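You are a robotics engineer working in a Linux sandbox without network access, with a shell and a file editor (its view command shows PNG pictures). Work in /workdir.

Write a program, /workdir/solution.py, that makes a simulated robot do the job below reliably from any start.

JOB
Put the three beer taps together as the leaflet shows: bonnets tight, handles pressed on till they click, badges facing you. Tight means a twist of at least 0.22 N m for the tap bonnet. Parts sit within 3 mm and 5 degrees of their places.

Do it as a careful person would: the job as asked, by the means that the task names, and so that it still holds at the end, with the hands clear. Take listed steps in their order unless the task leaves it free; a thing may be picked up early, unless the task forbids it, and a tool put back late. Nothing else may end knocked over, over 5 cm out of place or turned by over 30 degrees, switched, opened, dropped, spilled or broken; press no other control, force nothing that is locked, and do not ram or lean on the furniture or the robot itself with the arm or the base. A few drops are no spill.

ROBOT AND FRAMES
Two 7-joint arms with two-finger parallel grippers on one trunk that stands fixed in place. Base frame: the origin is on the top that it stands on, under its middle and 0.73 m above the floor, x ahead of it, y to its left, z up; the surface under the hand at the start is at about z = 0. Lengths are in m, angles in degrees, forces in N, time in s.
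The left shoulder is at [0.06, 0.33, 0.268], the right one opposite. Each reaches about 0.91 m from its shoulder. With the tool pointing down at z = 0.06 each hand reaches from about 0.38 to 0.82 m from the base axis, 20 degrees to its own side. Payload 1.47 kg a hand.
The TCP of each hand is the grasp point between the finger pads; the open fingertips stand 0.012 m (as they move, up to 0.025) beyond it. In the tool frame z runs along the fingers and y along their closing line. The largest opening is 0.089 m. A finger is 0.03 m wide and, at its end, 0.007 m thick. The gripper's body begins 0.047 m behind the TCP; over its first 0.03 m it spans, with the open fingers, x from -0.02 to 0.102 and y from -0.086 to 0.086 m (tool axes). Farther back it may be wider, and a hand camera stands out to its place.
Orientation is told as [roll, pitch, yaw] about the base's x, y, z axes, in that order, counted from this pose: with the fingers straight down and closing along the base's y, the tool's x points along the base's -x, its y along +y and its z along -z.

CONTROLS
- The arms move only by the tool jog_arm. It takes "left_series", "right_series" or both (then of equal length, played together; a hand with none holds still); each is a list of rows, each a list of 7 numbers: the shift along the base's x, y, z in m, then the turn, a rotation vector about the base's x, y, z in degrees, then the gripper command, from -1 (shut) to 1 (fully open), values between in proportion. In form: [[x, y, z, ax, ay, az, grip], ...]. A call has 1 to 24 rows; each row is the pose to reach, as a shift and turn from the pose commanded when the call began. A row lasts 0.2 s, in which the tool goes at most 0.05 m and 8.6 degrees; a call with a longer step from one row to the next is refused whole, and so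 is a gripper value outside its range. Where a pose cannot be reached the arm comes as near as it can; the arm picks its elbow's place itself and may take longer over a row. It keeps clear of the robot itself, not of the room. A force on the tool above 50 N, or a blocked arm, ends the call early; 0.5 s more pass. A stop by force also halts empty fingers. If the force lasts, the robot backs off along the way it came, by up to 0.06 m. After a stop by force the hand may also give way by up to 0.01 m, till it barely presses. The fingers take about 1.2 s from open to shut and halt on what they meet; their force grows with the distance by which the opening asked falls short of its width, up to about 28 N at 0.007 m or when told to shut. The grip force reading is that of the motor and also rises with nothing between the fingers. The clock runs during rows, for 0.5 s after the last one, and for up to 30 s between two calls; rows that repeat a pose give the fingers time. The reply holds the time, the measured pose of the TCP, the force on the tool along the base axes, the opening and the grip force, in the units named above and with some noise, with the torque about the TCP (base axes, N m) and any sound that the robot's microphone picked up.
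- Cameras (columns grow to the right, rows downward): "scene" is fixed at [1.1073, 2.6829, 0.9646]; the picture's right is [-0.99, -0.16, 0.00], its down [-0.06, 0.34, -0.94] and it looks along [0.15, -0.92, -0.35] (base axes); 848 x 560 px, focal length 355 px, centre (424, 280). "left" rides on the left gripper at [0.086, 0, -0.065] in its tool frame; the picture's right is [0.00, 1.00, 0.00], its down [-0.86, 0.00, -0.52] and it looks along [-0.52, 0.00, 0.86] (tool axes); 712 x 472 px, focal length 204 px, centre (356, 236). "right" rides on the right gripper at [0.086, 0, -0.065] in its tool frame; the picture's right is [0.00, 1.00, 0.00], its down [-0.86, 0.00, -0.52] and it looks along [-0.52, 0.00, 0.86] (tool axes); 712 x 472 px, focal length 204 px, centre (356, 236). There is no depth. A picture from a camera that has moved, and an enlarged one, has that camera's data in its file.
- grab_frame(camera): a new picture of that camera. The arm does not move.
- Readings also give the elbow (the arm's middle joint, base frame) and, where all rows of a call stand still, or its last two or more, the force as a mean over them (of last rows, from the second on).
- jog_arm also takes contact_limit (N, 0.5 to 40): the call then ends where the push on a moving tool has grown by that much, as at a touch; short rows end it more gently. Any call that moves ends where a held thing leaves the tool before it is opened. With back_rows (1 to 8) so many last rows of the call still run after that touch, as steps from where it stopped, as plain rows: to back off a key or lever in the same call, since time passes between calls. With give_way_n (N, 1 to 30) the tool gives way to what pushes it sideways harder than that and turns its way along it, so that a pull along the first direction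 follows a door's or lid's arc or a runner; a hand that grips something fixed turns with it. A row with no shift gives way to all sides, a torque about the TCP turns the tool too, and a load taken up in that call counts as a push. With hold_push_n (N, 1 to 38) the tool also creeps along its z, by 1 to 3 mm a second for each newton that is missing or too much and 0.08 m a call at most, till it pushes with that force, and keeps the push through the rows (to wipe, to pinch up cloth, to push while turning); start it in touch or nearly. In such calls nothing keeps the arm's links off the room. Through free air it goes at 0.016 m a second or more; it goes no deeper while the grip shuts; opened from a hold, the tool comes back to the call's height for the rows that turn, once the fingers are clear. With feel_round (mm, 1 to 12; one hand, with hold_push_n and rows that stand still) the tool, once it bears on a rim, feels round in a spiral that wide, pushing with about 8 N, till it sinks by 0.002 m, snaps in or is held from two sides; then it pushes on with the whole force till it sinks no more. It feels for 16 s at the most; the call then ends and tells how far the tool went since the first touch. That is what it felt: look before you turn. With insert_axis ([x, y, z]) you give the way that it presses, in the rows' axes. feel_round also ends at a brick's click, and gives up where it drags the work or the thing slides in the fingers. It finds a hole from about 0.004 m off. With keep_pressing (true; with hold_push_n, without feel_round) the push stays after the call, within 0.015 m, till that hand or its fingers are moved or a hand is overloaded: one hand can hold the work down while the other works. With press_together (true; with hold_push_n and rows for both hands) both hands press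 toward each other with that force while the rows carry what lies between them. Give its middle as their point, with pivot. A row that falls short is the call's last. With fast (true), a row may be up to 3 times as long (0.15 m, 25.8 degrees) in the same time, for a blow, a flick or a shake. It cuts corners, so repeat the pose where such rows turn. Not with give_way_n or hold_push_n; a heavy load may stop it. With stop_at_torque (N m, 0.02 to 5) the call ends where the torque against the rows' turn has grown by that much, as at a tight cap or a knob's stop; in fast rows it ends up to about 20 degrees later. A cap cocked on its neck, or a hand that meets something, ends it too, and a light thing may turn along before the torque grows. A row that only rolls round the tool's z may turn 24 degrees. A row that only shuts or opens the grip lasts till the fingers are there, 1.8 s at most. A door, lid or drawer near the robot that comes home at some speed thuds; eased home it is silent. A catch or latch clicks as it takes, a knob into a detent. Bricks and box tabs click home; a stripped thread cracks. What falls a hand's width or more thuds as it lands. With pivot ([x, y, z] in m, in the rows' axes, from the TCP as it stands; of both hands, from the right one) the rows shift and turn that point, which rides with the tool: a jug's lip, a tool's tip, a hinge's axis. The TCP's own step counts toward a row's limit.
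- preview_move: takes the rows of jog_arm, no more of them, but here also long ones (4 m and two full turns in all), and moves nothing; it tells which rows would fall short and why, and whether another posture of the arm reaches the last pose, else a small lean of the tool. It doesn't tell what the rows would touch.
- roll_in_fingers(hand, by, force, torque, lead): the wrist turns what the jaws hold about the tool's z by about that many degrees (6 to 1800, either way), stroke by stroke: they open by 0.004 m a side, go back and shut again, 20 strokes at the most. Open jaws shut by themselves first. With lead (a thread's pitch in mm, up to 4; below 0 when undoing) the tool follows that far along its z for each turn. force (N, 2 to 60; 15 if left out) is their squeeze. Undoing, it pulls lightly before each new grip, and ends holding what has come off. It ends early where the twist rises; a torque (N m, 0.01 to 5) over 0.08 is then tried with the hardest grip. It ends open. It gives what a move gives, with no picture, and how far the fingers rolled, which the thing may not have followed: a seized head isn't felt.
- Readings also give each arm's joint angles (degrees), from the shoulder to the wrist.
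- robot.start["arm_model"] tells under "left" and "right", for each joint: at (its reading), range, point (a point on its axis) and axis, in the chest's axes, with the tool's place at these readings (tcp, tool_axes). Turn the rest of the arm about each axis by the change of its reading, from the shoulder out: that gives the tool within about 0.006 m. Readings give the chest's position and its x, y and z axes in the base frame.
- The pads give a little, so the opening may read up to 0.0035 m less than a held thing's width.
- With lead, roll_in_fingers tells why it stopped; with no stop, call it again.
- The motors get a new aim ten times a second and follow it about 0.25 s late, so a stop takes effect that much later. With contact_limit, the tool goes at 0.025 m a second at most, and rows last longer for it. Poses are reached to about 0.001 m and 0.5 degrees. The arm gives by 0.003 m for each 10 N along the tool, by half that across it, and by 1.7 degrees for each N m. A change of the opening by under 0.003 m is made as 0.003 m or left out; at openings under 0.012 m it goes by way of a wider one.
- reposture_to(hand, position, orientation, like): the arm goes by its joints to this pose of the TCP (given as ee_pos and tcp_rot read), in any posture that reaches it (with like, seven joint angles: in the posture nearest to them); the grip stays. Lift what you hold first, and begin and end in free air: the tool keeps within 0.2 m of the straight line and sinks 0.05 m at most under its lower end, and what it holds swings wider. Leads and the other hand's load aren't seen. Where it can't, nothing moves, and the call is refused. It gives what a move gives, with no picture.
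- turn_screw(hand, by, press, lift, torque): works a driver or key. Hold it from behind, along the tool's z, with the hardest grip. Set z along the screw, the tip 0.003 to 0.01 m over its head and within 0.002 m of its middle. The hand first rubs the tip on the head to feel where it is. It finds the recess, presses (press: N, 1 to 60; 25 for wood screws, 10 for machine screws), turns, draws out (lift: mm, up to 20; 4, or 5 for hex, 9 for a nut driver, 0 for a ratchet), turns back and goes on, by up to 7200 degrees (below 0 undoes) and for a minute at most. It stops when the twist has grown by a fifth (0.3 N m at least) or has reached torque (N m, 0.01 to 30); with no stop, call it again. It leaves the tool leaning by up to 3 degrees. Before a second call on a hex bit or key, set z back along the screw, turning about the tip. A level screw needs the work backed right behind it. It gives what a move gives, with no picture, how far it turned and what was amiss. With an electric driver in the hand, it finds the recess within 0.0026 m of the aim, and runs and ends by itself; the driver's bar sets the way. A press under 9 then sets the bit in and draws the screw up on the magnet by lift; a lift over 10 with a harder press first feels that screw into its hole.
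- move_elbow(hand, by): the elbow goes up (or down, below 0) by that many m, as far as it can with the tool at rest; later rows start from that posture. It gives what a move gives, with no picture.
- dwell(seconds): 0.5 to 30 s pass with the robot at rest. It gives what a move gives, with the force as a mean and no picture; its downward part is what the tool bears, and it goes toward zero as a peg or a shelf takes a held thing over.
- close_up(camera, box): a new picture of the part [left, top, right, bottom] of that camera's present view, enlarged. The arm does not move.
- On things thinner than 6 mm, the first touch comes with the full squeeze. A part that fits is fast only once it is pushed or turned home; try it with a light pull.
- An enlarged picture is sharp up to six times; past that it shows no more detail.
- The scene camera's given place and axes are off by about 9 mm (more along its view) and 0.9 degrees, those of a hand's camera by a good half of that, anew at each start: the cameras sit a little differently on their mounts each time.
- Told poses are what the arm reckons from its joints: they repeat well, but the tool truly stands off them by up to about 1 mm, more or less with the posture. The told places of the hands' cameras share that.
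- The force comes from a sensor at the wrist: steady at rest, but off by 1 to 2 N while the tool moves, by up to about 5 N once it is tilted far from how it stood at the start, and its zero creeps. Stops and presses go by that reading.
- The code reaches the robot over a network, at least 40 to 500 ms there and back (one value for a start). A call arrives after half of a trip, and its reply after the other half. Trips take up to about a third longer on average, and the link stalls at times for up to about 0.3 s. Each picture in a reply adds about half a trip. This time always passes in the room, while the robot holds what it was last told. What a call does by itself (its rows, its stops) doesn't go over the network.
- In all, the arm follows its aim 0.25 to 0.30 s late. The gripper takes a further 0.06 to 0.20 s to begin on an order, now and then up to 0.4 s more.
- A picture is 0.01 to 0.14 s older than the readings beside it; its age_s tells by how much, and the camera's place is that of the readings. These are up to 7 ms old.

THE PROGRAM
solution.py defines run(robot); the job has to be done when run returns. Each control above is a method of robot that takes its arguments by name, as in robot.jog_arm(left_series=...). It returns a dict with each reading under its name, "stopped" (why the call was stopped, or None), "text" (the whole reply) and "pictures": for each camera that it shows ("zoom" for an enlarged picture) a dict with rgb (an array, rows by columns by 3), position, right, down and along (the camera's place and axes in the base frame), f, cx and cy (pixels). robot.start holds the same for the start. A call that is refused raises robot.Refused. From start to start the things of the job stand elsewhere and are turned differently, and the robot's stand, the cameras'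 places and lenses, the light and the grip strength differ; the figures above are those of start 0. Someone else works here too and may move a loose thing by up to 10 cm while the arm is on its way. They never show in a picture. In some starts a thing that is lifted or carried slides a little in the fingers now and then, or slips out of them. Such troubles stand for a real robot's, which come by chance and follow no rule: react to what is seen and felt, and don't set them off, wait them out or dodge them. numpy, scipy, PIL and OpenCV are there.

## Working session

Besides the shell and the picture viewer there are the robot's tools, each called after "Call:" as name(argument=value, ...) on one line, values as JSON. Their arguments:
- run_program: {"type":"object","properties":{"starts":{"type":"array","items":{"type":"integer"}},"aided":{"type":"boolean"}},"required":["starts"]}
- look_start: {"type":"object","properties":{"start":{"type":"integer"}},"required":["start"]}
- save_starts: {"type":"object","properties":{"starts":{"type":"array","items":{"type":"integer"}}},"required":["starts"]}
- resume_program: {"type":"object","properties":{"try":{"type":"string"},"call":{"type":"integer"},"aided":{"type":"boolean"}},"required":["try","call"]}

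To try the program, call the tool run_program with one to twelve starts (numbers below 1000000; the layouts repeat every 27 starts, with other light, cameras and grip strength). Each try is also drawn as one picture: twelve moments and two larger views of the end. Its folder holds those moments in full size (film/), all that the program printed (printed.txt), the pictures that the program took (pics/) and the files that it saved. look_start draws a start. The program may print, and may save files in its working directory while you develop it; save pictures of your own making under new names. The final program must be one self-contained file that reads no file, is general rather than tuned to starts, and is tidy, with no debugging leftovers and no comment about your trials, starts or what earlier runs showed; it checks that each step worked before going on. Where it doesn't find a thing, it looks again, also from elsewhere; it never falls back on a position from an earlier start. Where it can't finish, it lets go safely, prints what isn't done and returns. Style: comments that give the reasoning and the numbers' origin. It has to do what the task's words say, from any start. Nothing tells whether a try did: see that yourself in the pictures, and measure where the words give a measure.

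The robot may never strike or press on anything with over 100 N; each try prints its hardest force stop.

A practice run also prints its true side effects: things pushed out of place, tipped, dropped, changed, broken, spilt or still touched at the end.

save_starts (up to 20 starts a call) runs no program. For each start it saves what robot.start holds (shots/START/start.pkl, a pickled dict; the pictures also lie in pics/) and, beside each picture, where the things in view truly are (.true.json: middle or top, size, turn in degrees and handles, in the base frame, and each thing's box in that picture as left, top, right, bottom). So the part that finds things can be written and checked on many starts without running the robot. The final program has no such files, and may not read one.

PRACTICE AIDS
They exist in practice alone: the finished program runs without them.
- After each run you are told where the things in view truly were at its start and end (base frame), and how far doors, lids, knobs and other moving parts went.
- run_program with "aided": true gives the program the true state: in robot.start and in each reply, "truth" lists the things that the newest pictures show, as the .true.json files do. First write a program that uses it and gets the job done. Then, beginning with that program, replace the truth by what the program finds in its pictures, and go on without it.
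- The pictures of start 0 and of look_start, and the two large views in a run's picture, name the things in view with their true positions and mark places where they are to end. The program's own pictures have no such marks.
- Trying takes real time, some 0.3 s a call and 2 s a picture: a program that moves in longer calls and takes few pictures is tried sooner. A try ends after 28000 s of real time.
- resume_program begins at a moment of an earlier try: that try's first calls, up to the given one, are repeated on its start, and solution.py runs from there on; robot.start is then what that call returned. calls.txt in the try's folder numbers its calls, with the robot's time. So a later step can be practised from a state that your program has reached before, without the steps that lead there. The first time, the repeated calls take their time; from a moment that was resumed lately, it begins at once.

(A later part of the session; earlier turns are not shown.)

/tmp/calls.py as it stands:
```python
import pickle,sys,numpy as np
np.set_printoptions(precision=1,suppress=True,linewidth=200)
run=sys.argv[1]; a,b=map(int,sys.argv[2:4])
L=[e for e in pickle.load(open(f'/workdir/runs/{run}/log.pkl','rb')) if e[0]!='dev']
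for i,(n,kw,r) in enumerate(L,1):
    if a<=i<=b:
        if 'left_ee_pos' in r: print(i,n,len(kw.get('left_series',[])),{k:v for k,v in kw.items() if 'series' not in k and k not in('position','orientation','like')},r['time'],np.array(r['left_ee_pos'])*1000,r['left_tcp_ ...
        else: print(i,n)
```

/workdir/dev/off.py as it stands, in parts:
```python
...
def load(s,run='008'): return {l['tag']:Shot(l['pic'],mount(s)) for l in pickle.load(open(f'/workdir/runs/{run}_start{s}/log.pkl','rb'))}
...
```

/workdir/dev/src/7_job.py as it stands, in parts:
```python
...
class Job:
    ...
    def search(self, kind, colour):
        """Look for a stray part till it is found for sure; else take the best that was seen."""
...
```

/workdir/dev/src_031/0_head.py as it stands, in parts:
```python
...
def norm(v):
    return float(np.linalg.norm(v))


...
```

```bash
cd /workdir; grep -v -E "^   (fallen|print)|^last look|^held|^down|^seated|^check|^tap|^mount|truth-minus|^twist" runs/031_start58/printed.txt | cut -c1-200 | sed -n '3,100p'
```

```text
===== piston left 66.5
located piston None [267.3  411.1    7.46] moved [ 0.3  -0.17  0.72] tilt 0 0.87
grip piston yaw -174 lean 5 0.0089 0.0087 27.1 [0. 0. 0.] [-25.3, -31.2, 6.1, 172.3, 2.8, 43.7, -15.8]
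===== piston middle 113.5
located piston None [248.57 359.16   7.15] moved [-0.21 -0.64 -0.16] tilt 0 0.80
grip piston yaw -186 lean 10 0.0089 0.0087 26.6 [ 0.  -0.1  0. ] [-14.8, -35.9, 10.6, 174.0, 4.8, 51.4, -16.7]
===== piston right 160.0
located piston None [230.17 307.39   7.32] moved [ 0.01 -0.56 -0.06] tilt 0 0.77
grip piston yaw -203 lean 15 0.0089 0.0087 27.9 [ 0.  -0.2 -0.1] [-4.4, -36.6, 19.0, 173.3, 9.3, 57.1, -19.3]
   HEARD ['heard: thud']
RELEASE at [314.05 461.98 103.79] share 0.35
piston of the right tap: released for practice
     at [301.7 522.4 196.6] 0.0205 call 144
     truth tap piston [0.246, 0.457, 0.008] tilt 90 yaw -104.0
     truth tap piston [0.26, 0.64, 0.114] tilt 0 yaw 77.0
     truth tap piston [0.26, 0.55, 0.114] tilt 0 yaw 64.0
===== piston right 189.0
   spot [270. 456.  14.] 145.4
identify piston [270. 456.  14.] [246.15 457.95   8.2 ] tilt 90 head 166 support 0.82 colour 1.00 4
     truth [0.246, 0.457, 0.008] tilt 90 yaw -104.0
turn over piston tilt 90 yaw -194 lean 15 -> 15 1 0.009000000000000001 [11.3  -2.8  43.47] to [395.46 466.55  30.29] -205.8955149490903
grip piston yaw -194 lean 15 0.0089 0.009000000000000001 27.5 [-0.2 -0.2  0.1] [-33.7, -16.2, 1.8, 171.4, -16.7, 36.7, -31.6]
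set down 1.7140762675243553 [ 0.1 -0.3  0.8] [-26.4, 10.1, 8.5, 141.5, -18.1, 40.6, -28.9]
identify piston [416.88 455.86   5.93] [416.48 455.61   8.23] tilt 90 head 155 support 0.84 colour 1.00 4
     truth [0.416, 0.455, 0.008] tilt 90 yaw -115.0
turn over piston tilt 90 yaw -205 lean 0 -> 0 1 0.016000000000000007 [-0. -0. 45.] to [437.23 446.27  27.93] -205.8955149490903
grip piston yaw -205 lean 0 0.0159 0.016000000000000007 28.7 [-0.2  0.3  0.1] [-27.5, 9.3, 9.9, 144.8, -3.8, 26.0, -39.4]
set down 4.574402625293215 [ 0.  -0.4  0.8] [-27.2, 9.3, 9.5, 144.8, -3.6, 26.0, -40.7]
identify piston [416.64 457.06   8.29] [417.03 457.72   8.04] tilt 90 head 154 support 0.85 colour 1.00 4
     truth [0.417, 0.457, 0.008] tilt 90 yaw -116.0
turn over piston tilt 90 yaw -206 lean 0 -> 0 1 0.016000000000000007 [-0. -0. 45.] to [437.22 446.27  27.93] -205.8955149490903
grip piston yaw -206 lean 0 0.0157 0.016000000000000007 28.2 [-0.1 -0.1  0.1] [-28.4, 9.4, 10.5, 144.9, -3.6, 25.9, -40.9]
set down 3.772547105328979 [0.  0.2 1. ] [-27.9, 9.5, 10.1, 144.8, -3.5, 25.9, -40.3]
identify piston [416.14 456.31   7.58] [418.03 458.32   8.43] tilt 90 head 154 support 0.82 colour 1.00 4
     truth [0.418, 0.458, 0.008] tilt 90 yaw -116.0
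turn over piston tilt 90 yaw -206 lean 0 -> 0 1 0.016000000000000007 [-0. -0. 45.] to [437.23 446.26  27.93] -205.8955149490903
grip piston yaw -206 lean 0 0.0159 0.016000000000000007 27.4 [-0.1  0.   0.2] [-28.7, 9.5, 10.8, 144.4, -3.9, 26.2, -40.0]
set down 4.565047098552953 [ 0.  -0.1  0.9] [-28.2, 9.3, 10.5, 144.8, -3.8, 26.0, -40.3]
identify piston [417.05 455.58   8.33] [416.78 455.38   8.18] tilt 90 head 154 support 0.85 colour 1.00 4
     truth [0.417, 0.455, 0.008] tilt 90 yaw -116.0
turn over piston tilt 90 yaw -206 lean 0 -> 0 1 0.016000000000000007 [-0. -0. 45.] to [437.22 446.27  27.95] -205.8955149490903
grip piston yaw -206 lean 0 0.0159 0.016000000000000007 28.1 [-0.1  0.2  0.6] [-28.8, 9.5, 11.2, 144.6, -4.4, 26.1, -39.6]
set down 4.15043782020106 [-0.2 -0.3  0.8] [-28.3, 9.5, 10.8, 144.7, -4.2, 26.2, -39.7]
identify piston [417.24 455.89   8.53] [416.87 455.5    8.08] tilt 90 head 154 support 0.82 colour 1.00 4
     truth [0.417, 0.455, 0.008] tilt 90 yaw -116.0
turn over piston tilt 90 yaw -206 lean 0 -> 0 1 0.016000000000000007 [-0. -0. 45.] to [437.23 446.26  27.89] -205.8955149490903
grip piston yaw -206 lean 0 0.0157 0.016000000000000007 28.1 [0.  0.  0.2] [-30.2, 9.5, 12.7, 144.6, -5.1, 26.3, -38.8]
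set down 4.406744337281998 [-0.4  0.1  0.6] [-29.9, 9.4, 12.2, 145.0, -4.7, 25.6, -39.8]
identify piston [417.74 456.18   8.18] [417.5  456.34   7.86] tilt 90 head 154 support 0.86 colour 1.00 4
     truth [0.418, 0.456, 0.008] tilt 90 yaw -116.0
turn over piston tilt 90 yaw -206 lean 0 -> 0 1 0.016000000000000007 [-0. -0. 45.] to [437.23 446.26  27.9 ] -205.8955149490903
grip piston yaw -206 lean 0 0.0157 0.016000000000000007 28.2 [-0.2  0.2  0.5] [-31.9, 9.7, 14.0, 144.5, -5.0, 26.2, -39.3]
set down 3.9954728210685255 [0.  0.  0.8] [-31.2, 9.5, 13.5, 145.0, -5.7, 25.4, -39.0]
identify piston [417.63 456.39   7.96] [417.06 456.72   7.81] tilt 90 head 154 support 0.85 colour 1.00 4
     truth [0.417, 0.456, 0.008] tilt 90 yaw -116.0
turn over piston tilt 90 yaw -206 lean 0 -> 0 1 0.016000000000000007 [-0. -0. 45.] to [437.22 446.28  27.97] -205.8955149490903
grip piston yaw -206 lean 0 0.0157 0.016000000000000007 27.5 [-0.3  0.1  0.4] [-33.4, 9.9, 15.5, 144.2, -6.3, 26.7, -38.5]
set down 3.8279995574859447 [ 0.  -0.2  0.5] [-33.0, 9.7, 15.1, 144.7, -5.8, 26.2, -38.8]
===== seal left 566.2
identify seal [416.86 456.33   8.17] [415.66 464.82  13.51] tilt 56 head -116 support 0.36 colour 0.00 4
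   spot [214.  18.  14.] 24.1
   spot [270. 346.  14.] 22.5
identify seal [270. 346.  14.] [250.84 359.11  10.12] tilt 47 head -37 support 0.43 colour 0.00 4
   spot [272. 396.  14.] 21.3
identify seal [272. 396.  14.] [269.33 411.28  10.57] tilt 104 head -74 support 0.39 colour 0.00 4
   spot [438. 448.  14.] 130.5
identify seal [438. 448.  14.] [441.89 443.31  12.  ] tilt 47 head -116 support 0.39 colour 0.00 4
   spot [220. 284.  14.] 61.0
identify seal [220. 284.  14.] [231.51 304.37  11.5 ] tilt 17 head -130 support 0.37 colour 0.00 3
   spot [402. 466.  14.] 44.1
identify seal [402. 466.  14.] [418.61 464.56  16.22] tilt 58 head -114 support 0.33 colour 0.00 4
   spot [264. 408.  14.] 42.4
identify seal [264. 408.  14.] [269.15 411.11   9.2 ] tilt 12 head -18 support 0.38 colour 0.00 4
   spot [256. 356.  14.] 37.4
identify seal [256. 356.  14.] [250.93 359.95  10.61] tilt 47 head 11 support 0.39 colour 0.00 4
   spot [238. 320.  14.] 30.0
identify seal [238. 320.  14.] [232.83 306.92  10.68] tilt 50 head -7 support 0.41 colour 0.00 4
   spot [214.  18.  14.] 24.1
   spot [172.   0.  14.] 19.6
located seal None [328.8  389.46   8.12] moved [0.35 0.02 0.95] tilt 0 0.98
grip seal yaw -183 lean 0 0.0216 0.0213 16.7 [-0.2 -0.5  0.4] [5.8, -12.4, -21.3, 168.2, -11.1, 23.5, -7.6]
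===== seal middle 821.6
located seal None [310.52 337.6    7.79] moved [ 0.57 -0.04  0.55] tilt 0 1.00
grip seal yaw -193 lean 0 0.0216 0.0213 16.0 [-0.1 -0.5  0.1] [-13.9, -17.1, 15.5, 172.6, 11.2, 24.5, -22.3]
   HEARD ['heard: thud']
RELEASE at [286.75 472.88 131.27] share 0.27
seal of the middle tap: released for practice
     at [276.7 527.3 196. ] 0.034 call 563
     truth red seal [0.292, 0.285, 0.013] tilt 0 yaw 70.0
     truth red seal [0.279, 0.447, 0.005] tilt 0 yaw 76.0
     truth red seal [0.26, 0.55, 0.11] tilt 0 yaw 73.0
===== seal middle 849.3
   spot [438. 468.  14.] 23.6
identify seal [438. 468.  14.] [422.98 462.41  12.97] tilt 58 head -114 support 0.35 colour 0.00 4
   spot [340. 380.  14.] 22.2
identify seal [340. 380.  14.] [327.62 389.25   5.  ] tilt 10 head -1 support 0.17 colour 0.00 4
   spot [388. 486.  14.] 20.0
identify seal [388. 486.  14.] [392.8  470.16  11.89] tilt 65 head -117 support 0.40 colour 0.00 4
```

```bash
cd /workdir; python3 /tmp/calls.py 031_start57 392 399; grep -v -E "^   (fallen|print)|^last look|^held|^down|^seated|^check|^tap|^mount|truth-minus|^twist" runs/031_start58/printed.txt | cut -c1-200 | sed -n '100,130p'; echo; grep -v -E "^   (fallen|print)|^last look|^held|^down|^seated|^check|^tap|^mount|truth-minus|^twist" runs/031_start60/printed.txt | cut -c1-200 | grep -n -A32 "RELEASE" | sed -n '30,80p'
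```

```text
392 close_up
393 preview_move
394 jog_arm 2 {} 527.2 [262.  452.4 114.9] [-0.1, 0.1, 118.7] [0.0, 0.1, -0.4] 0.036 None []
395 jog_arm 2 {} 528.3 [268.3 441.6  83.7] [0.1, 0.0, 118.2] [0.1, -0.2, -0.4] 0.036 None []
396 jog_arm 2 {} 529.3 [268.2 441.6  53.7] [0.1, 0.0, 118.2] [-0.2, 0.0, -0.3] 0.036 None []
397 close_up
398 jog_arm 2 {'contact_limit': 4} 531.2 [267.9 441.7  32.2] [0.1, 0.0, 118.2] [-0.4, -0.3, 0.4] 0.036 stopped in row 2 (left hand): the force on the tool changed by as much as was asked; the commanded pose now lies on the row's line, as far along as the tool got []
399 jog_arm 4 {} 532.6 [268.3 441.4  53.9] [0.1, 0.0, 118.2] [0.0, 0.0, -0.4] 0.036 None []
identify seal [388. 486.  14.] [392.8  470.16  11.89] tilt 65 head -117 support 0.40 colour 0.00 4
   spot [436. 448.  14.] 122.9
identify seal [436. 448.  14.] [444.03 447.47   9.8 ] tilt 97 head 62 support 0.37 colour 0.00 4
   spot [328. 400.  14.] 79.9
identify seal [328. 400.  14.] [341.44 417.32  20.79] tilt 55 head -109 support 0.22 colour 0.00 4
   spot [308. 348.  14.] 77.7
identify seal [308. 348.  14.] [309.33 336.98   5.42] tilt 11 head 6 support 0.16 colour 0.00 4
     truth [0.292, 0.285, 0.013] tilt 0 yaw 70.0
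   spot [220. 284.  14.] 64.2
identify seal [220. 284.  14.] [231.23 304.66  12.69] tilt 32 head -82 support 0.39 colour 0.00 3
   spot [280. 454.  14.] 59.2
identify seal [280. 454.  14.] [278.73 447.59   4.53] tilt 0 head -176 support 0.85 colour 0.99 4
     truth [0.279, 0.447, 0.005] tilt 0 yaw 76.0
located seal None [278.45 447.39  -0.68] moved [-0.3  -0.19 -0.71] tilt 0 0.97
touch [0.   0.   0.01] [-0.1 -0.4  0.7]
seal of the middle tap: the fingers met something on their way to the seal
     at [278.  447.   51.1] 0.0356 call 685
     truth red seal [0.292, 0.285, 0.013] tilt 0 yaw 70.0
     truth red seal [0.279, 0.447, 0.005] tilt 0 yaw 76.0
     truth red seal [0.26, 0.55, 0.11] tilt 0 yaw 73.0
===== seal middle 1046.6
located seal None [278.53 447.23  -1.06] moved [ 0.07 -0.17 -0.38] tilt 0 1.00
touch [0.   0.   0.01] [ 0.  -0.2  1. ]
seal of the middle tap: the fingers met something on their way to the seal
     at [278.1 447.2  50.5] 0.0359 call 700
     truth red seal [0.292, 0.285, 0.013] tilt 0 yaw 70.0
     truth red seal [0.279, 0.447, 0.005] tilt 0 yaw 76.0
     truth red seal [0.26, 0.55, 0.11] tilt 0 yaw 73.0
===== seal middle 1062.6
located seal None [278.45 447.36  -0.37] moved [-0.07  0.13  0.69] tilt 0 1.00
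touch [0.   0.   0.01] [-0.1 -0.2  0.9]

42-located seal None [284.63 355.07   9.79] moved [ 0.51 -0.01  0.18] tilt 0 1.00
43-grip seal yaw -189 lean 0 0.022 0.0213 17.2 [ 0.1  0.2 -0.3] [-15.7, -24.0, 13.9, 177.5, 12.5, 26.6, -22.8]
44-===== seal right 541.3
45-located seal None [269.29 407.91   8.68] moved [-0.27 -0.19 -1.08] tilt 0 1.00
--
48:RELEASE at [328.01 512.22 138.63] share 0.37
49-seal of the right tap: released for practice
50-     at [317.8 543.1 171.4] 0.0339 call 374
51-     truth red seal [0.26, 0.55, 0.11] tilt 0 yaw 128.0
52-     truth red seal [0.261, 0.641, 0.11] tilt 0 yaw 114.0
53-     truth red seal [0.342, 0.482, 0.005] tilt 180 yaw -67.0
54-===== seal right 573.9
55-   spot [360. 606.  14.] 97.9
56-identify seal [360. 606.  14.] [379.05 603.91  26.89] tilt 82 head 26 support 0.26 colour 0.00 4
57-   spot [412. 578.  14.] 89.9
58-identify seal [412. 578.  14.] [400.93 578.63  26.31] tilt 64 head -170 support 0.34 colour 0.00 4
59-   spot [406. 632.  14.] 88.7
60-identify seal [406. 632.  14.] [394.39 637.78  29.28] tilt 44 head -170 support 0.40 colour 0.00 4
61-   spot [284. 362.  14.] 91.4
62-identify seal [284. 362.  14.] [282.89 354.53   5.62] tilt 11 head 11 support 0.15 colour 0.00 4
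63-   spot [296. 310.  14.] 90.8
64-identify seal [296. 310.  14.] [298.18 301.27   5.48] tilt 3 head 72 support 0.20 colour 0.00 4
65-   spot [412. 578.  14.] 89.9
66-   spot [406. 632.  14.] 88.7
67-   spot [270. 414.  14.] 86.0
68-identify seal [270. 414.  14.] [253.8  425.99   8.41] tilt 54 head -74 support 0.21 colour 0.00 4
69-   spot [366. 602.  14.] 84.9
70-   spot [420. 538.  14.] 79.1
71-identify seal [420. 538.  14.] [405.4  548.45  26.04] tilt 73 head -166 support 0.36 colour 0.00 4
72-   spot [378. 522.  14.] 71.5
73-identify seal [378. 522.  14.] [394.17 534.71  28.86] tilt 79 head -170 support 0.33 colour 0.00 4
74-stock 12 [('bon', 359, 313, 9), ('bon', 327, 429, 9), ('bon', 343, 371, 9)]
75-stock 12 [('col', 387, 928, 8), ('col', 357, 822, 8), ('col', 372, 875, 8), ('han', 308, 893, 9), ('han', 323, 946, 9), ('han', 294, 840, 9)]
76-stock 10 [('sea', 341, 482, 1)]
77-located seal None [342.02 482.55   1.37] moved [0.38 0.24 0.16] tilt 0 0.84
78-touch [-0.  0.  0.] [0.4 0.2 0.8]
79-seal of the right tap: the fingers met something on their way to the seal
80-     at [342.4 482.   53.1] 0.036 call 524
--
159:RELEASE at [321.3  827.25 118.13] share 0.45
160-handle of the middle tap: released for practice
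161-     at [300.7 764.9 205.5] 0.0364 call 925
162-     truth teal tap handle [0.261, 0.551, 0.172] tilt 1 yaw 23.0
163-     truth orange tap handle [0.359, 0.776, 0.011] tilt 87 yaw 93.0
164-===== handle middle 1402.6
165-   spot [370. 776.  14.] 94.2
166-identify handle [370. 776.  14.] [359.24 775.47  12.22] tilt 88 head 0 support 0.68 colour 0.87 4
167-     truth [0.359, 0.776, 0.011] tilt 87 yaw 93.0
168-turn over handle tilt 88 yaw -90 lean 20 -> 0 1 0.082 [-0.01 15.39 42.29] to [202.39 858.08  29.18] -120.29142781068973
169-grip handle yaw -90 lean 20 0.0819 0.082 27.4 [-0.7 -0.4  0.4] [-61.4, 40.3, 1.7, 91.8, 10.0, 65.6, 24.6]
170-set down 3.620980787189993 [0.2 0.1 1.1] [-74.0, 31.0, -1.0, 109.9, 1.1, 39.2, -15.9]
```

```bash
cd /workdir; grep -v -E "^   (fallen|print)|^last look|^held|^down|^seated|^check|^tap|^mount|truth-minus|^twist" runs/031_start60/printed.txt | cut -c1-200 | sed -n '1,42p'; python3 - <<'E'
import pickle,numpy as np
for run in ('031_start60','031_start66','031_start71','031_start57'):
    L=[e for e in pickle.load(open(f'/workdir/runs/{run}/log.pkl','rb')) if e[0]!='dev']
    last={}
    print(run)
    for i,(n,kw,r) in enumerate(L,1):
        tr=r.get('truth'); 
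        if not tr: continue
        tr=tr['things'] if isinstance(tr,dict) else tr
        for t in tr:
            if t['name'] in('badge rest','piston board','handle board','collar board','leaflet') or 'board' in t['name']:
                k=t['name']; v=np.r_[t['centre'],t.get('yaw',0)/1000]
                if k in last and np.abs(v-last[k]).max()>0.003: print(' ',i,k,last[k],'->',v)
                last[k]=v
E
```

```text
stock 18 [('pis', 207, 391, 9), ('pis', 221, 338, 9), ('pis', 236, 285, 9), ('sea', 269, 408, 9), ('sea', 284, 355, 9), ('sea', 298, 302, 9), ('bon', 327, 429, 9), ('bon', 360, 312, 9), ('bon', 343, 3
colours ('teal', 'orange', 'purple')
===== piston left 76.0
located piston None [236.47 284.74   9.18] moved [ 0.06 -0.74 -0.57] tilt 0 0.76
grip piston yaw -209 lean 15 0.0088 0.0087 27.5 [ 0.2 -0.4  1. ] [8.4, -33.2, 10.5, 171.5, 3.3, 55.8, -15.0]
   ELBOW [-0.1309, 0.27, 0.4879] [0.2399, 0.4795, 0.2245] [-21.3, -52.1, -14.5, 156.7, -12.1, 74.9, -27.4]
===== piston middle 126.6
located piston None [222.14 337.84   9.34] moved [ 0.5  -0.42 -0.14] tilt 0 0.87
grip piston yaw -192 lean 20 0.0088 0.0087 25.1 [-0.2 -0.7 -0.1] [-1.9, -31.2, 4.1, 170.7, -1.8, 60.1, -10.0]
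===== piston right 174.4
located piston None [207.19 390.79   9.07] moved [ 0.13 -0.39 -0.5 ] tilt 0 0.92
grip piston yaw -173 lean 20 0.0088 0.0087 27.4 [ 0.3 -1.  -0.4] [-29.5, -32.7, 13.6, 171.1, 3.8, 60.8, -13.9]
RELEASE at [234.52 543.55 125.14] share 0.43
piston of the right tap: released for practice
     at [234.8 610.3 211.1] 0.0203 call 142
     truth tap piston [0.26, 0.55, 0.114] tilt 0 yaw 135.0
     truth tap piston [0.26, 0.64, 0.114] tilt 0 yaw 117.0
     truth tap piston [0.341, 0.574, 0.008] tilt 90 yaw 159.0
===== piston right 204.5
   spot [332. 552.  14.] 133.5
identify piston [332. 552.  14.] [340.63 574.49   9.24] tilt 90 head 69 support 0.57 colour 1.00 4
     truth [0.341, 0.574, 0.008] tilt 90 yaw 159.0
   spot [348. 592.  14.] 59.4
identify piston [348. 592.  14.] [340.82 574.38   9.32] tilt 91 head 68 support 0.75 colour 1.00 3
     truth [0.341, 0.574, 0.008] tilt 90 yaw 159.0
turn over piston tilt 91 yaw -122 lean 0 -> -1 1 0.016000000000000007 [-0. -0. 45.] to [404.4  417.87  31.85] -116.75731817187653
grip piston yaw -122 lean 0 0.0147 0.016000000000000007 28.0 [-0.1 -0.2  0.4] [-35.5, 0.2, -3.2, 155.5, -0.1, 24.3, 19.6]
set down 6.149535451865116 [-0.7  0.1  1.1] [-30.1, 2.4, 15.6, 153.0, -3.4, 24.2, 51.9]
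identify piston [420.95 449.35  10.16] [420.76 449.41   9.07] tilt 90 head 63 support 0.74 colour 1.00 4
     truth [0.421, 0.449, 0.008] tilt 90 yaw 153.0
turn over piston tilt 90 yaw -117 lean 35 -> -55 0 0.016000000000000007 [11.73 22.99 36.86] to [419.33 424.48  27.68] -86.75731817187653
grip piston yaw -117 lean 35 0.0161 0.016000000000000007 27.7 [ 0.4 -0.6 -0.7] [-35.2, 23.6, 7.6, 122.8, 18.2, 64.8, 23.3]
set down 4.21928897103839 [-0.1 -0.9  0.9] [-9.4, 22.8, 21.1, 138.1, -68.8, 68.7, 160.5]
identify piston [417.16 448.48  37.92] [416.91 449.45  39.38] tilt 0 head -175 support 0.71 colour 1.00 4
     truth [0.417, 0.449, 0.039] tilt 0 yaw 142.0
located piston None [416.97 449.38   1.24] moved [-0.01 -0.07  0.36] tilt 0 0.93
grip piston yaw -177 lean 0 0.0088 0.0087 27.3 [ 0.2 -0.3  0. ] [-16.8, -0.6, -1.7, 147.8, 0.3, 32.8, -15.3]
===== seal left 464.2
located seal None [298.69 302.13   9.01] moved [-0.05  0.04 -0.71] tilt 0 1.00
grip seal yaw -202 lean 0 0.0217 0.0213 21.1 [-0.3 -0.4  0.1] [-7.4, -20.1, 19.1, 174.6, 15.1, 25.4, -24.7]
===== seal middle 505.5
located seal None [284.63 355.07   9.79] moved [ 0.51 -0.01  0.18] tilt 0 1.00
031_start60
  544 badge rest [0.378 0.638 0.01  0.097] -> [0.388 0.638 0.01  0.101]
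031_start66
031_start71
031_start57
```

```bash
cd /workdir; python3 - <<'E'
import pickle,numpy as np
for run in ('031_start60','031_start66','031_start71'):
    L=[e for e in pickle.load(open(f'/workdir/runs/{run}/log.pkl','rb')) if e[0]!='dev']
    last={}
    print(run)
    for i,(n,kw,r) in enumerate(L,1):
        tr=r.get('truth'); 
        if not tr: continue
        tr=tr['things'] if isinstance(tr,dict) else tr
        for t in tr:
            if 'badge' in t['name'] or ('handle' in t['name'] and run!='031_start60'):
                k=t['name']; v=np.r_[t['centre'],t.get('tilt',0)/1000]
                if k in last and np.abs(v-last[k][0]).max()>0.0025 and last[k][0][2]<0.06 and v[2]<0.06: print(' ',last[k][1],i,k,last[k][0],'->',v)
                last[k]=v,i
E
python3 /tmp/calls.py 031_start60 170 215 | cut -c1-200
```

```text
031_start60
  202 203 teal badge [0.368 0.727 0.048 0.   ] -> [0.375 0.727 0.048 0.006]
  202 203 orange badge [0.388 0.548 0.048 0.   ] -> [0.409 0.55  0.047 0.008]
  202 203 purple badge [0.378 0.638 0.048 0.   ] -> [0.384 0.637 0.047 0.008]
  154 544 badge rest [0.378 0.638 0.01  0.   ] -> [0.388 0.638 0.01  0.   ]
031_start66
  1390 1391 orange badge [0.403 0.554 0.048 0.   ] -> [0.405 0.547 0.049 0.013]
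  1390 1391 purple badge [0.378 0.64  0.048 0.   ] -> [0.382 0.642 0.047 0.008]
  1449 1450 purple badge [0.382 0.642 0.047 0.008] -> [0.373 0.639 0.047 0.008]
  1454 1455 teal tap handle [0.383 0.59  0.03  0.086] -> [0.414 0.621 0.038 0.086]
  1455 1456 teal tap handle [0.414 0.621 0.038 0.086] -> [0.46  0.661 0.038 0.086]
  1456 1457 teal tap handle [0.46  0.661 0.038 0.086] -> [0.425 0.769 0.047 0.09 ]
  1457 1458 teal tap handle [0.425 0.769 0.047 0.09 ] -> [0.425 0.769 0.012 0.089]
  1483 1484 teal tap handle [0.425 0.769 0.011 0.087] -> [0.426 0.769 0.056 0.087]
  1484 1485 teal tap handle [0.426 0.769 0.056 0.087] -> [0.42  0.768 0.056 0.044]
  1857 1858 orange badge [0.146 0.632 0.026 0.067] -> [0.146 0.635 0.026 0.067]
  1860 1861 orange badge [0.146 0.637 0.026 0.067] -> [0.146 0.641 0.026 0.067]
  1866 1867 orange badge [0.146 0.647 0.026 0.067] -> [0.146 0.65  0.026 0.067]
  1867 1868 orange badge [0.146 0.65  0.026 0.067] -> [0.146 0.654 0.026 0.067]
031_start71
  455 1105 purple tap handle [0.262 0.829 0.049 0.   ] -> [0.272 0.837 0.05  0.018]
170 grab_frame
171 jog_arm 10 {} 242.4 [315.2 736.5 251.2] [0.2, -1.6, -176.9] [-0.2, -0.4, 0.0] 0.0889 None []
172 jog_arm 10 {} 245.1 [329.8 672.8 203.1] [-0.1, -3.3, -113.9] [-0.3, -0.4, -0.1] 0.0889 None []
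173 jog_arm 10 {} 247.7 [344.9 609.6 154.7] [0.3, -5.1, -50.9] [-0.1, -0.7, -0.2] 0.0889 None []
174 jog_arm 3 {} 249.0 [333.9 550.1 124.2] [-0.1, -4.7, -50.9] [-0.4, -0.4, 0.0] 0.0889 None []
175 close_up
176 jog_arm 2 {} 250.4 [333.7 550.2 154.3] [0.1, -5.1, -50.9] [-0.2, -0.7, 0.0] 0.0889 None []
177 jog_arm 10 {} 253.0 [337.9 568.1 152.8] [-0.4, -15.0, -110.5] [-0.1, -0.7, 0.3] 0.0889 None []
178 jog_arm 2 {} 254.1 [338.3 567.4 123.1] [0.0, -15.1, -110.6] [0.1, -0.8, 0.0] 0.0889 None []
179 close_up
180 jog_arm 10 {} 257.1 [367.6 557.4 118. ] [0.2, -25.1, -171.1] [0.0, -0.3, -0.4] 0.0889 None []
181 close_up
182 jog_arm 10 {} 260.0 [348.3 531.8 121.6] [0.0, -19.8, 129.2] [-0.2, -0.2, 0.3] 0.0889 None []
183 close_up
184 jog_arm 10 {} 292.9 [347.3 553.4 122. ] [-0.3, -16.7, -169.6] [-0.3, -0.4, -0.4] 0.0889 None []
185 jog_arm 10 {} 295.6 [344.6 575.3 123.2] [0.3, -13.4, -108.6] [-0.5, -1.1, -0.3] 0.0889 None []
186 jog_arm 10 {} 298.2 [343.3 597.6 124.1] [0.1, -10.1, -47.7] [-0.4, -0.7, -0.6] 0.0889 None []
187 close_up
188 jog_arm 10 {} 301.2 [340.  593.7 124.3] [-0.2, -5.0, -107.7] [-0.3, -0.6, -0.3] 0.0889 None []
189 jog_arm 10 {} 303.9 [335.9 589.4 123.3] [0.2, 0.0, -167.5] [-0.5, -0.4, -0.3] 0.0889 None []
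190 close_up
191 jog_arm 9 {} 306.6 [339.7 600.4 123.8] [-0.2, 0.0, 132.1] [0.0, -0.4, -0.3] 0.0889 None []
192 close_up
193 jog_arm 0 {} 313.4 [339.6 600.4 123.8] [-0.2, 0.0, 132.2] [-0.1, -0.5, -0.2] 0.0889 None []
194 preview_move
195 preview_move
196 jog_arm 2 {} 319.9 [339.6 600.4 123.8] [-0.2, 0.0, 132.2] [0.0, -0.6, -0.5] 0.0276 None []
197 jog_arm 9 {} 322.4 [338.9 601.7 116.3] [0.0, 0.0, -174.8] [-0.3, -0.7, 0.0] 0.0276 None []
198 jog_arm 9 {} 324.9 [337.6 601.6 108.3] [0.0, 0.0, -121.7] [-0.2, -0.2, 0.2] 0.0276 None []
199 jog_arm 3 {} 326.2 [326.3 543.   78.6] [0.0, 0.1, -121.7] [-0.6, -0.6, 0.0] 0.0276 None []
200 close_up
201 jog_arm 3 {'contact_limit': 4} 329.2 [326.2 543.3  36. ] [0.0, 0.0, -121.2] [-0.2, 0.0, 0.3] 0.0276 None []
202 jog_arm 2 {} 330.2 [326.2 543.3  33.7] [0.0, 0.0, -121.2] [-0.5, -0.3, 0.0] 0.0276 None []
203 jog_arm 2 {} 331.4 [326.3 543.5  34. ] [0.0, 0.0, -121.7] [-0.1, -0.2, 0.4] 0.0147 None []
204 jog_arm 3 {'contact_limit': 10} 334.1 [326.2 542.9  78.5] [0.0, 0.0, -121.7] [-0.1, -0.5, -0.8] 0.0147 None []
205 jog_arm 3 {} 335.5 [326.5 542.8 138.8] [0.0, 0.0, -121.7] [0.1, -0.4, -0.4] 0.0147 None []
206 jog_arm 4 {} 337.0 [350.  443.7 126.4] [0.0, 0.9, -116.6] [-0.2, -0.4, -0.1] 0.0147 None []
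207 jog_arm 4 {} 338.5 [404.4 417.9  66.8] [0.0, 0.9, -116.7] [0.1, -0.7, -0.7] 0.0147 None []
208 jog_arm 3 {'contact_limit': 3} 340.9 [405.2 418.3  34. ] [0.0, 0.9, -116.7] [-0.6, -0.6, 0.4] 0.0147 stopped in row 3 (left hand): the force on the tool changed by as much as was asked; the comman
209 jog_arm 2 {} 342.0 [405.3 418.2  34. ] [0.0, 0.9, -116.7] [-0.5, -0.6, 0.0] 0.0147 None []
210 jog_arm 2 {} 343.4 [405.3 418.2  33.9] [0.0, 0.9, -116.7] [-0.5, -0.6, -0.1] 0.0262 None []
211 jog_arm 6 {} 345.4 [404.8 417.5  83.8] [0.0, 0.9, -116.7] [0.0, -0.6, -0.7] 0.0262 None []
212 jog_arm 8 {} 347.7 [413.3 474.4 117.7] [-0.2, -19.7, -71.6] [-0.1, -0.7, -0.7] 0.0262 None []
213 close_up
214 jog_arm 9 {} 350.5 [438.4 468.8 117.7] [0.0, -20.0, -131.8] [0.1, -0.6, -0.9] 0.0262 None []
215 close_up
```

```bash
cd /workdir; F='^   (fallen|print|spot)|^last look|^held|^down|^seated|^check|^tap|^mount|truth-minus|^twist|^grip|^located|ELBOW|^     truth|^     at|^set down'; for s in 66 71; do echo "#### $s"; grep -v -E "$F" runs/031_start$s/printed.txt | cut -c1-170 | awk '/^identify/{n++; if ($0 ~ /support 0.[0-4]/) next} {print}' | sed -n '3,200p' | grep -v "^=====" ; done
```

```text
#### 66
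   HEARD ['heard: thud']
RELEASE at [257.83 491.01 128.39] share 0.28
piston of the left tap: released for practice
identify piston [286. 482.  14.] [308.13 485.67   8.29] tilt 90 head 11 support 0.83 colour 1.00 3
turn over piston tilt 90 yaw -169 lean 35 -> -55 0 0.009000000000000001 [25.33  4.94 36.86] to [336.5  513.05  61.54] -98.65755147716584
touch [0.   0.   0.01] [-0.6  0.4  1.1]
piston of the left tap: the fingers met something on their way to the piston
identify piston [308.13 485.67   8.29] [308.16 485.83   7.91] tilt 90 head 11 support 0.90 colour 1.00 4
turn over piston tilt 90 yaw -259 lean -5 -> 0 1 0.077 [-0.74  3.85 44.83] to [422.85 768.93  19.39] -174.26090150191038
identify piston [416.03 768.66  12.88] [417.71 769.56   8.57] tilt 90 head 96 support 0.68 colour 1.00 4
turn over piston tilt 90 yaw -84 lean 35 -> -55 0 0.016000000000000007 [-2.59 25.68 36.86] to [431.78 748.85  27.65] -54.26090150191038
identify piston [417.2  768.86  37.85] [417.11 769.6   38.68] tilt 0 head -143 support 0.88 colour 1.00 4
   HEARD ['heard: thud']
RELEASE at [284.9  464.83 113.  ] share 0.17
seal of the left tap: released for practice
identify seal [284. 468.  14.] [284.57 464.62  12.23] tilt 1 head -148 support 0.98 colour 0.94 4
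RELEASE at [349.62 515.82 105.03] share 0.18
bonnet of the right tap: released for practice
identify bonnet [370. 542.  14.] [365.27 553.09  18.08] tilt 91 head -69 support 0.64 colour 1.00 4
turn over bonnet tilt 91 yaw -159 lean -5 -> 0 1 0.021 [-3.67 -1.38 44.83] to [416.62 768.65  37.33] -144.1330555823641
identify bonnet [418.57 769.54  18.23] [438.84 784.92  18.03] tilt 92 head -54 support 0.70 colour 1.00 4
turn over bonnet tilt 92 yaw -234 lean 35 -> -55 0 0.03478 [ 15.3  -20.79  36.86] to [426.82 757.8   27.57] -54.13305558236411
identify bonnet [418.02 770.23  10.41] [418.12 770.7   10.62] tilt 0 head 5 support 0.92 colour 1.00 4
   HEARD ['heard: thud']
RELEASE at [293.48 691.67 176.76] share 0.43
collar of the middle tap: released for practice
stock 6 []
stock 6 [('han', 286, 882, 8), ('han', 291, 937, 7), ('han', 281, 827, 8)]
stock 5 [('bad', 403, 554, 8), ('bad', 377, 641, 7)]
stock 6 [('col', 287, 331, 2)]
stock 5 []
identify collar [356. 604.  14.] [354.67 603.27   9.9 ] tilt 91 head 86 support 0.68 colour 0.44 4
turn over collar tilt 91 yaw -184 lean -10 -> 0 1 0.012 [-7.79  0.57 44.32] to [417.72 770.2   37.77] -144.1330555823641
identify collar [418.06 771.23   9.69] [420.19 772.31  10.21] tilt 90 head 127 support 0.80 colour 0.52 4
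turn over collar tilt 90 yaw -233 lean 10 -> -55 0 0.019933333333333334 [ 4.72 -6.22 44.32] to [426.33 758.62  28.  ] -54.13305558236411
identify collar [418.79 769.48   9.62] [421.63 767.88   5.94] tilt 2 head 4 support 0.85 colour 0.32 4
   HEARD ['heard: thud']
RELEASE at [298.72 628.02 167.2 ] share 0.55
handle of the left tap: released for practice
identify handle [360. 572.  14.] [383.36 591.34  30.44] tilt 86 head 56 support 0.58 colour 0.50 3
turn over handle tilt 86 yaw -134 lean 15 -> 19 1 0.023901904761904763 [30.52 31.87  8.83] to [414.26 820.74  29.53] -84.13305558236411
identify handle [419.8  770.66  13.39] [424.86 770.97  11.14] tilt 87 head 105 support 0.87 colour 0.94 4
turn over handle tilt 87 yaw -75 lean 35 -> -52 0 0.023901904761904763 [ 0.  0. 45.] to [420.12 749.37  65.98] -84.13305558236411
identify handle [418.1  770.53  41.36] [417.89 771.27  41.35] tilt 0 head -166 support 0.85 colour 0.96 4
FELT [ -0.93   2.97 -22.15] [-0.2  0.   2.5] False
FELT [  0.39   3.25 -21.86] [ 0.  -0.2  2. ] False
stock 3 [('col', 287, 332, 3)]
stock 3 []
stock 2 [('bad', 406, 545, 8)]
stock 1 []
stock 1 []
stock 1 [('bad', 405, 545, 8)]
FELT [-0.43 -1.06 -2.4 ] [ 2.1 -0.9  6.2] True
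FELT [ 5.67 -5.36 -4.1 ] [-2.8 -1.3  8.3] True
   HEARD ['heard: thud']
stock 1 [('col', 287, 332, 3)]
stock 1 []
stock 2 [('bad', 351, 727, 7)]
stock 1 []
stock 1 []
stock 0 []
stock 1 [('col', 287, 332, 3)]
stock 1 []
stock 1 []
stock 1 [('col', 287, 332, 2)]
stock 1 []
stock 1 []
Not done: badge of the left tap, badge of the middle tap, badge of the right tap
real time 5542
                                                                                                                                                                          
#### 71
   HEARD ['heard: thud']
RELEASE at [229.37 527.49 129.08] share 0.32
piston of the middle tap: released for practice
identify piston [220. 506.  14.] [226.85 484.34  13.34] tilt 90 head -75 support 0.90 colour 1.00 3
turn over piston tilt 90 yaw -255 lean 35 -> -55 0 0.009000000000000001 [  6.63 -24.95  36.86] to [358.54 524.51  45.76] -68.32024251736942
identify piston [350.07 546.26  39.04] [349.04 548.36  38.77] tilt 0 head -164 support 0.86 colour 1.00 4
FELT [ 0.15  2.51 -8.02] [0.2 0.1 0.6] False
RELEASE at [283.74 420.53 117.06] share 0.26
seal of the left tap: released for practice
identify seal [288. 410.  14.] [289.61 411.38  12.97] tilt 0 head -171 support 0.99 colour 0.96 4
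   HEARD ['heard: thud']
RELEASE at [274.84 471.21 156.58] share 0.34
bonnet of the left tap: released for practice
identify bonnet [240. 386.  14.] [253.39 375.86  18.64] tilt 180 head 126 support 0.69 colour 1.00 4
turn over bonnet tilt 180 yaw -164 lean 35 -> -55 1 0.03478 [24.77  7.26 36.86] to [419.83 435.51  26.76] -85.04259817781696
identify bonnet [418.4  459.96  18.7 ] [418.13 459.43  17.77] tilt 91 head 95 support 0.72 colour 1.00 4
turn over bonnet tilt 91 yaw -75 lean 35 -> -55 0 0.03478 [-6.5  24.98 36.86] to [419.22 446.    26.26] -85.04259817781696
identify bonnet [417.96 460.73  14.39] [417.4  461.05  10.56] tilt 0 head 6 support 0.96 colour 1.00 4
   HEARD ['heard: thud']
RELEASE at [310.88 795.55 103.77] share 0.33
collar of the middle tap: released for practice
identify collar [332. 814.  14.] [329.3  819.74  10.79] tilt 32 head -68 support 0.97 colour 0.79 4
turn over collar tilt 32 yaw -68 lean 0 -> 31 0 0.019933333333333334 [-0. -0. 45.] to [344.15 769.18  30.22] -78.628525358978
identify collar [346.51 760.38   5.65] [346.54 759.57   6.29] tilt 0 head -22 support 0.95 colour 0.33 4
   HEARD ['heard: thud']
RELEASE at [242.33 778.48 160.88] share 0.41
handle of the middle tap: released for practice
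identify handle [158. 852.  14.] [154.34 822.35  11.25] tilt 88 head 86 support 0.75 colour 0.77 4
turn over handle tilt 88 yaw -184 lean -10 -> 0 1 0.082 [-7.8   0.52 44.32] to [347.43 761.95  29.03] -198.69006752597977
touch [-0.    0.    0.02] [0.5 0.3 0.7]
handle of the middle tap: the fingers met something on their way to the handle
identify handle [154.34 822.35  11.25] [153.33 822.37  11.04] tilt 88 head 87 support 0.77 colour 0.75 4
A handle lies where the fingers cannot get at it.
stock 3 []
identify handle [150. 832.  14.] [153.32 822.41  11.19] tilt 88 head 87 support 0.76 colour 0.00 4
identify handle [150. 850.  14.] [153.33 822.29  11.03] tilt 88 head 87 support 0.71 colour 0.00 4
stock 3 []
stock 3 []
stock 3 []
stock 3 []
stock 3 [('bad', 421, 773, 8)]
stock 2 [('bad', 427, 593, 8)]
RELEASE at [250.88 653.42 170.51] share 0.49
badge of the left tap: released for practice
stock 1 []
stock 1 []
stock 1 []
stock 1 []
stock 1 []
stock 1 [('bad', 427, 593, 8)]
Not done: handle of the middle tap, handle of the right tap, badge of the left tap, badge of the middle tap, badge of the right tap
real time 3675
                                                                                                                                                                          
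```

```bash
cd /workdir; grep -l "no longer where" runs/*/printed.txt; for f in runs/0[12]*/printed.txt runs/03*/printed.txt; do python3 - "$f" <<'E'
import sys,re,numpy as np
for l in open(sys.argv[1]):
    if l.startswith('located'):
        m=re.search(r'moved \[(.*?)\].* ([01]\.\d\d)\s*$',l)
        if m:
            v=np.array(m.group(1).split(),float)
            if np.linalg.norm(v[:2])>4 or float(m.group(2))<0.4: print(sys.argv[1][5:20],l.strip()[:140])
E
done 2>&1 | head -40; grep -n -B12 -A14 "FELT \[-0.43" runs/031_start66/printed.txt | cut -c1-180
```

```text
runs/028_start11/printed.txt
runs/031_start61/printed.txt
023_start0/prin located bonnet None [316.12 251.35   7.68] moved [0. 0. 0.] 0.00
026_start6/prin located badge purple [377.83 637.95   7.12] moved [-1.33  8.36  2.06] 0.62
028_start11/pri located bonnet None [384.59 316.57   8.22] moved [0. 0. 0.] 0.00
028_start11/pri located badge purple [382.74 640.14   8.09] moved [ 0.45 -0.14 -0.68] 0.33
029_start12/pri located badge orange [403.26 553.97   9.89] moved [0.26 0.51 0.6 ] 0.23
029_start2/prin located badge purple [424.49 650.04   8.89] moved [0.65 0.69 0.5 ] 0.22
029_start4/prin located badge orange [347.53 522.42  10.92] moved [-0.22 -0.61  1.91] 0.12
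031_start60/pri located badge orange [413.58 550.1    7.77] moved [ 0.12 -0.49 -0.88] tilt 0 0.29
031_start61/pri located handle teal [347.76 918.09  12.99] moved [3.39 0.37 4.94] tilt 0 0.02
031_start66/pri located collar None [285.09 333.47  -0.72] moved [-2.27  1.52 -3.43] tilt 0 0.23
031_start71/pri located handle purple [261.87 828.47   7.7 ] moved [ 0.02 -0.27 -1.39] tilt 0 0.17
424-stock 3 []
425-stock 2 [('bad', 406, 545, 8)]
426-stock 1 []
427-stock 1 []
428-stock 1 [('bad', 405, 545, 8)]
429-===== badge middle 3070.9
430-located badge orange [405.97 545.35   8.06] moved [ 0.1  -0.42 -0.19] tilt 0 0.65
431-   print 60 55.5
432-last look badge [0.19 0.26 0.  ] 0.60
433-grip badge yaw -73 lean 0 0.0081 0.008 27.8 [0.1 0.  0.3] [-38.4, 1.0, 6.5, 140.7, -0.3, 38.1, 75.3]
434-     truth-minus-belief [0.7  0.82 0.64] tilt 13
435-down badge depth 1.7 of 16.4 [ 0.2 -0.8  1. ]
436:FELT [-0.43 -1.06 -2.4 ] [ 2.1 -0.9  6.2] True
437-     truth-minus-belief [0.18 0.59 1.24] tilt 13
438-down badge depth 2.3 of 16.4 [ 0.  -0.6  1.3]
439-FELT [ 5.67 -5.36 -4.1 ] [-2.8 -1.3  8.3] True
440-seated at [ 5.47 -6.26 12.  ] [-2.6 -5.4 21.1] 3
441-   HEARD ['heard: thud']
442-check badge [ 0.12 -0.23 17.03] tilt 0.8 0.34
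443-check badge [3.48 1.3  4.51] tilt 3.5 0.22
444-===== badge middle 3179.0
445-   spot [396. 556.  14.] 121.3
446-   fallen [('0.95', '0.19', 91, 112), ('0.79', '0.16', 90, -68), ('0.78', '0.16', 92, -57), ('0.72', '0.15', 88, -82)]
447-   fallen [('0.95', '0.19', 55, 9), ('0.95', '0.19', 91, 112), ('0.91', '0.19', 55, 3), ('0.88', '0.18', 56, 16)]
448-identify badge [396. 556.  14.] [357.5  578.46  41.83] tilt 56 head 9 support 0.19 colour 0.04 4
449-   spot [268. 834.  14.] 109.8
450-   fallen [('0.75', '0.15', 90, 85), ('0.70', '0.14', 86, 85), ('0.69', '0.14', 92, -66), ('0.65', '0.13', 93, -67)]
```

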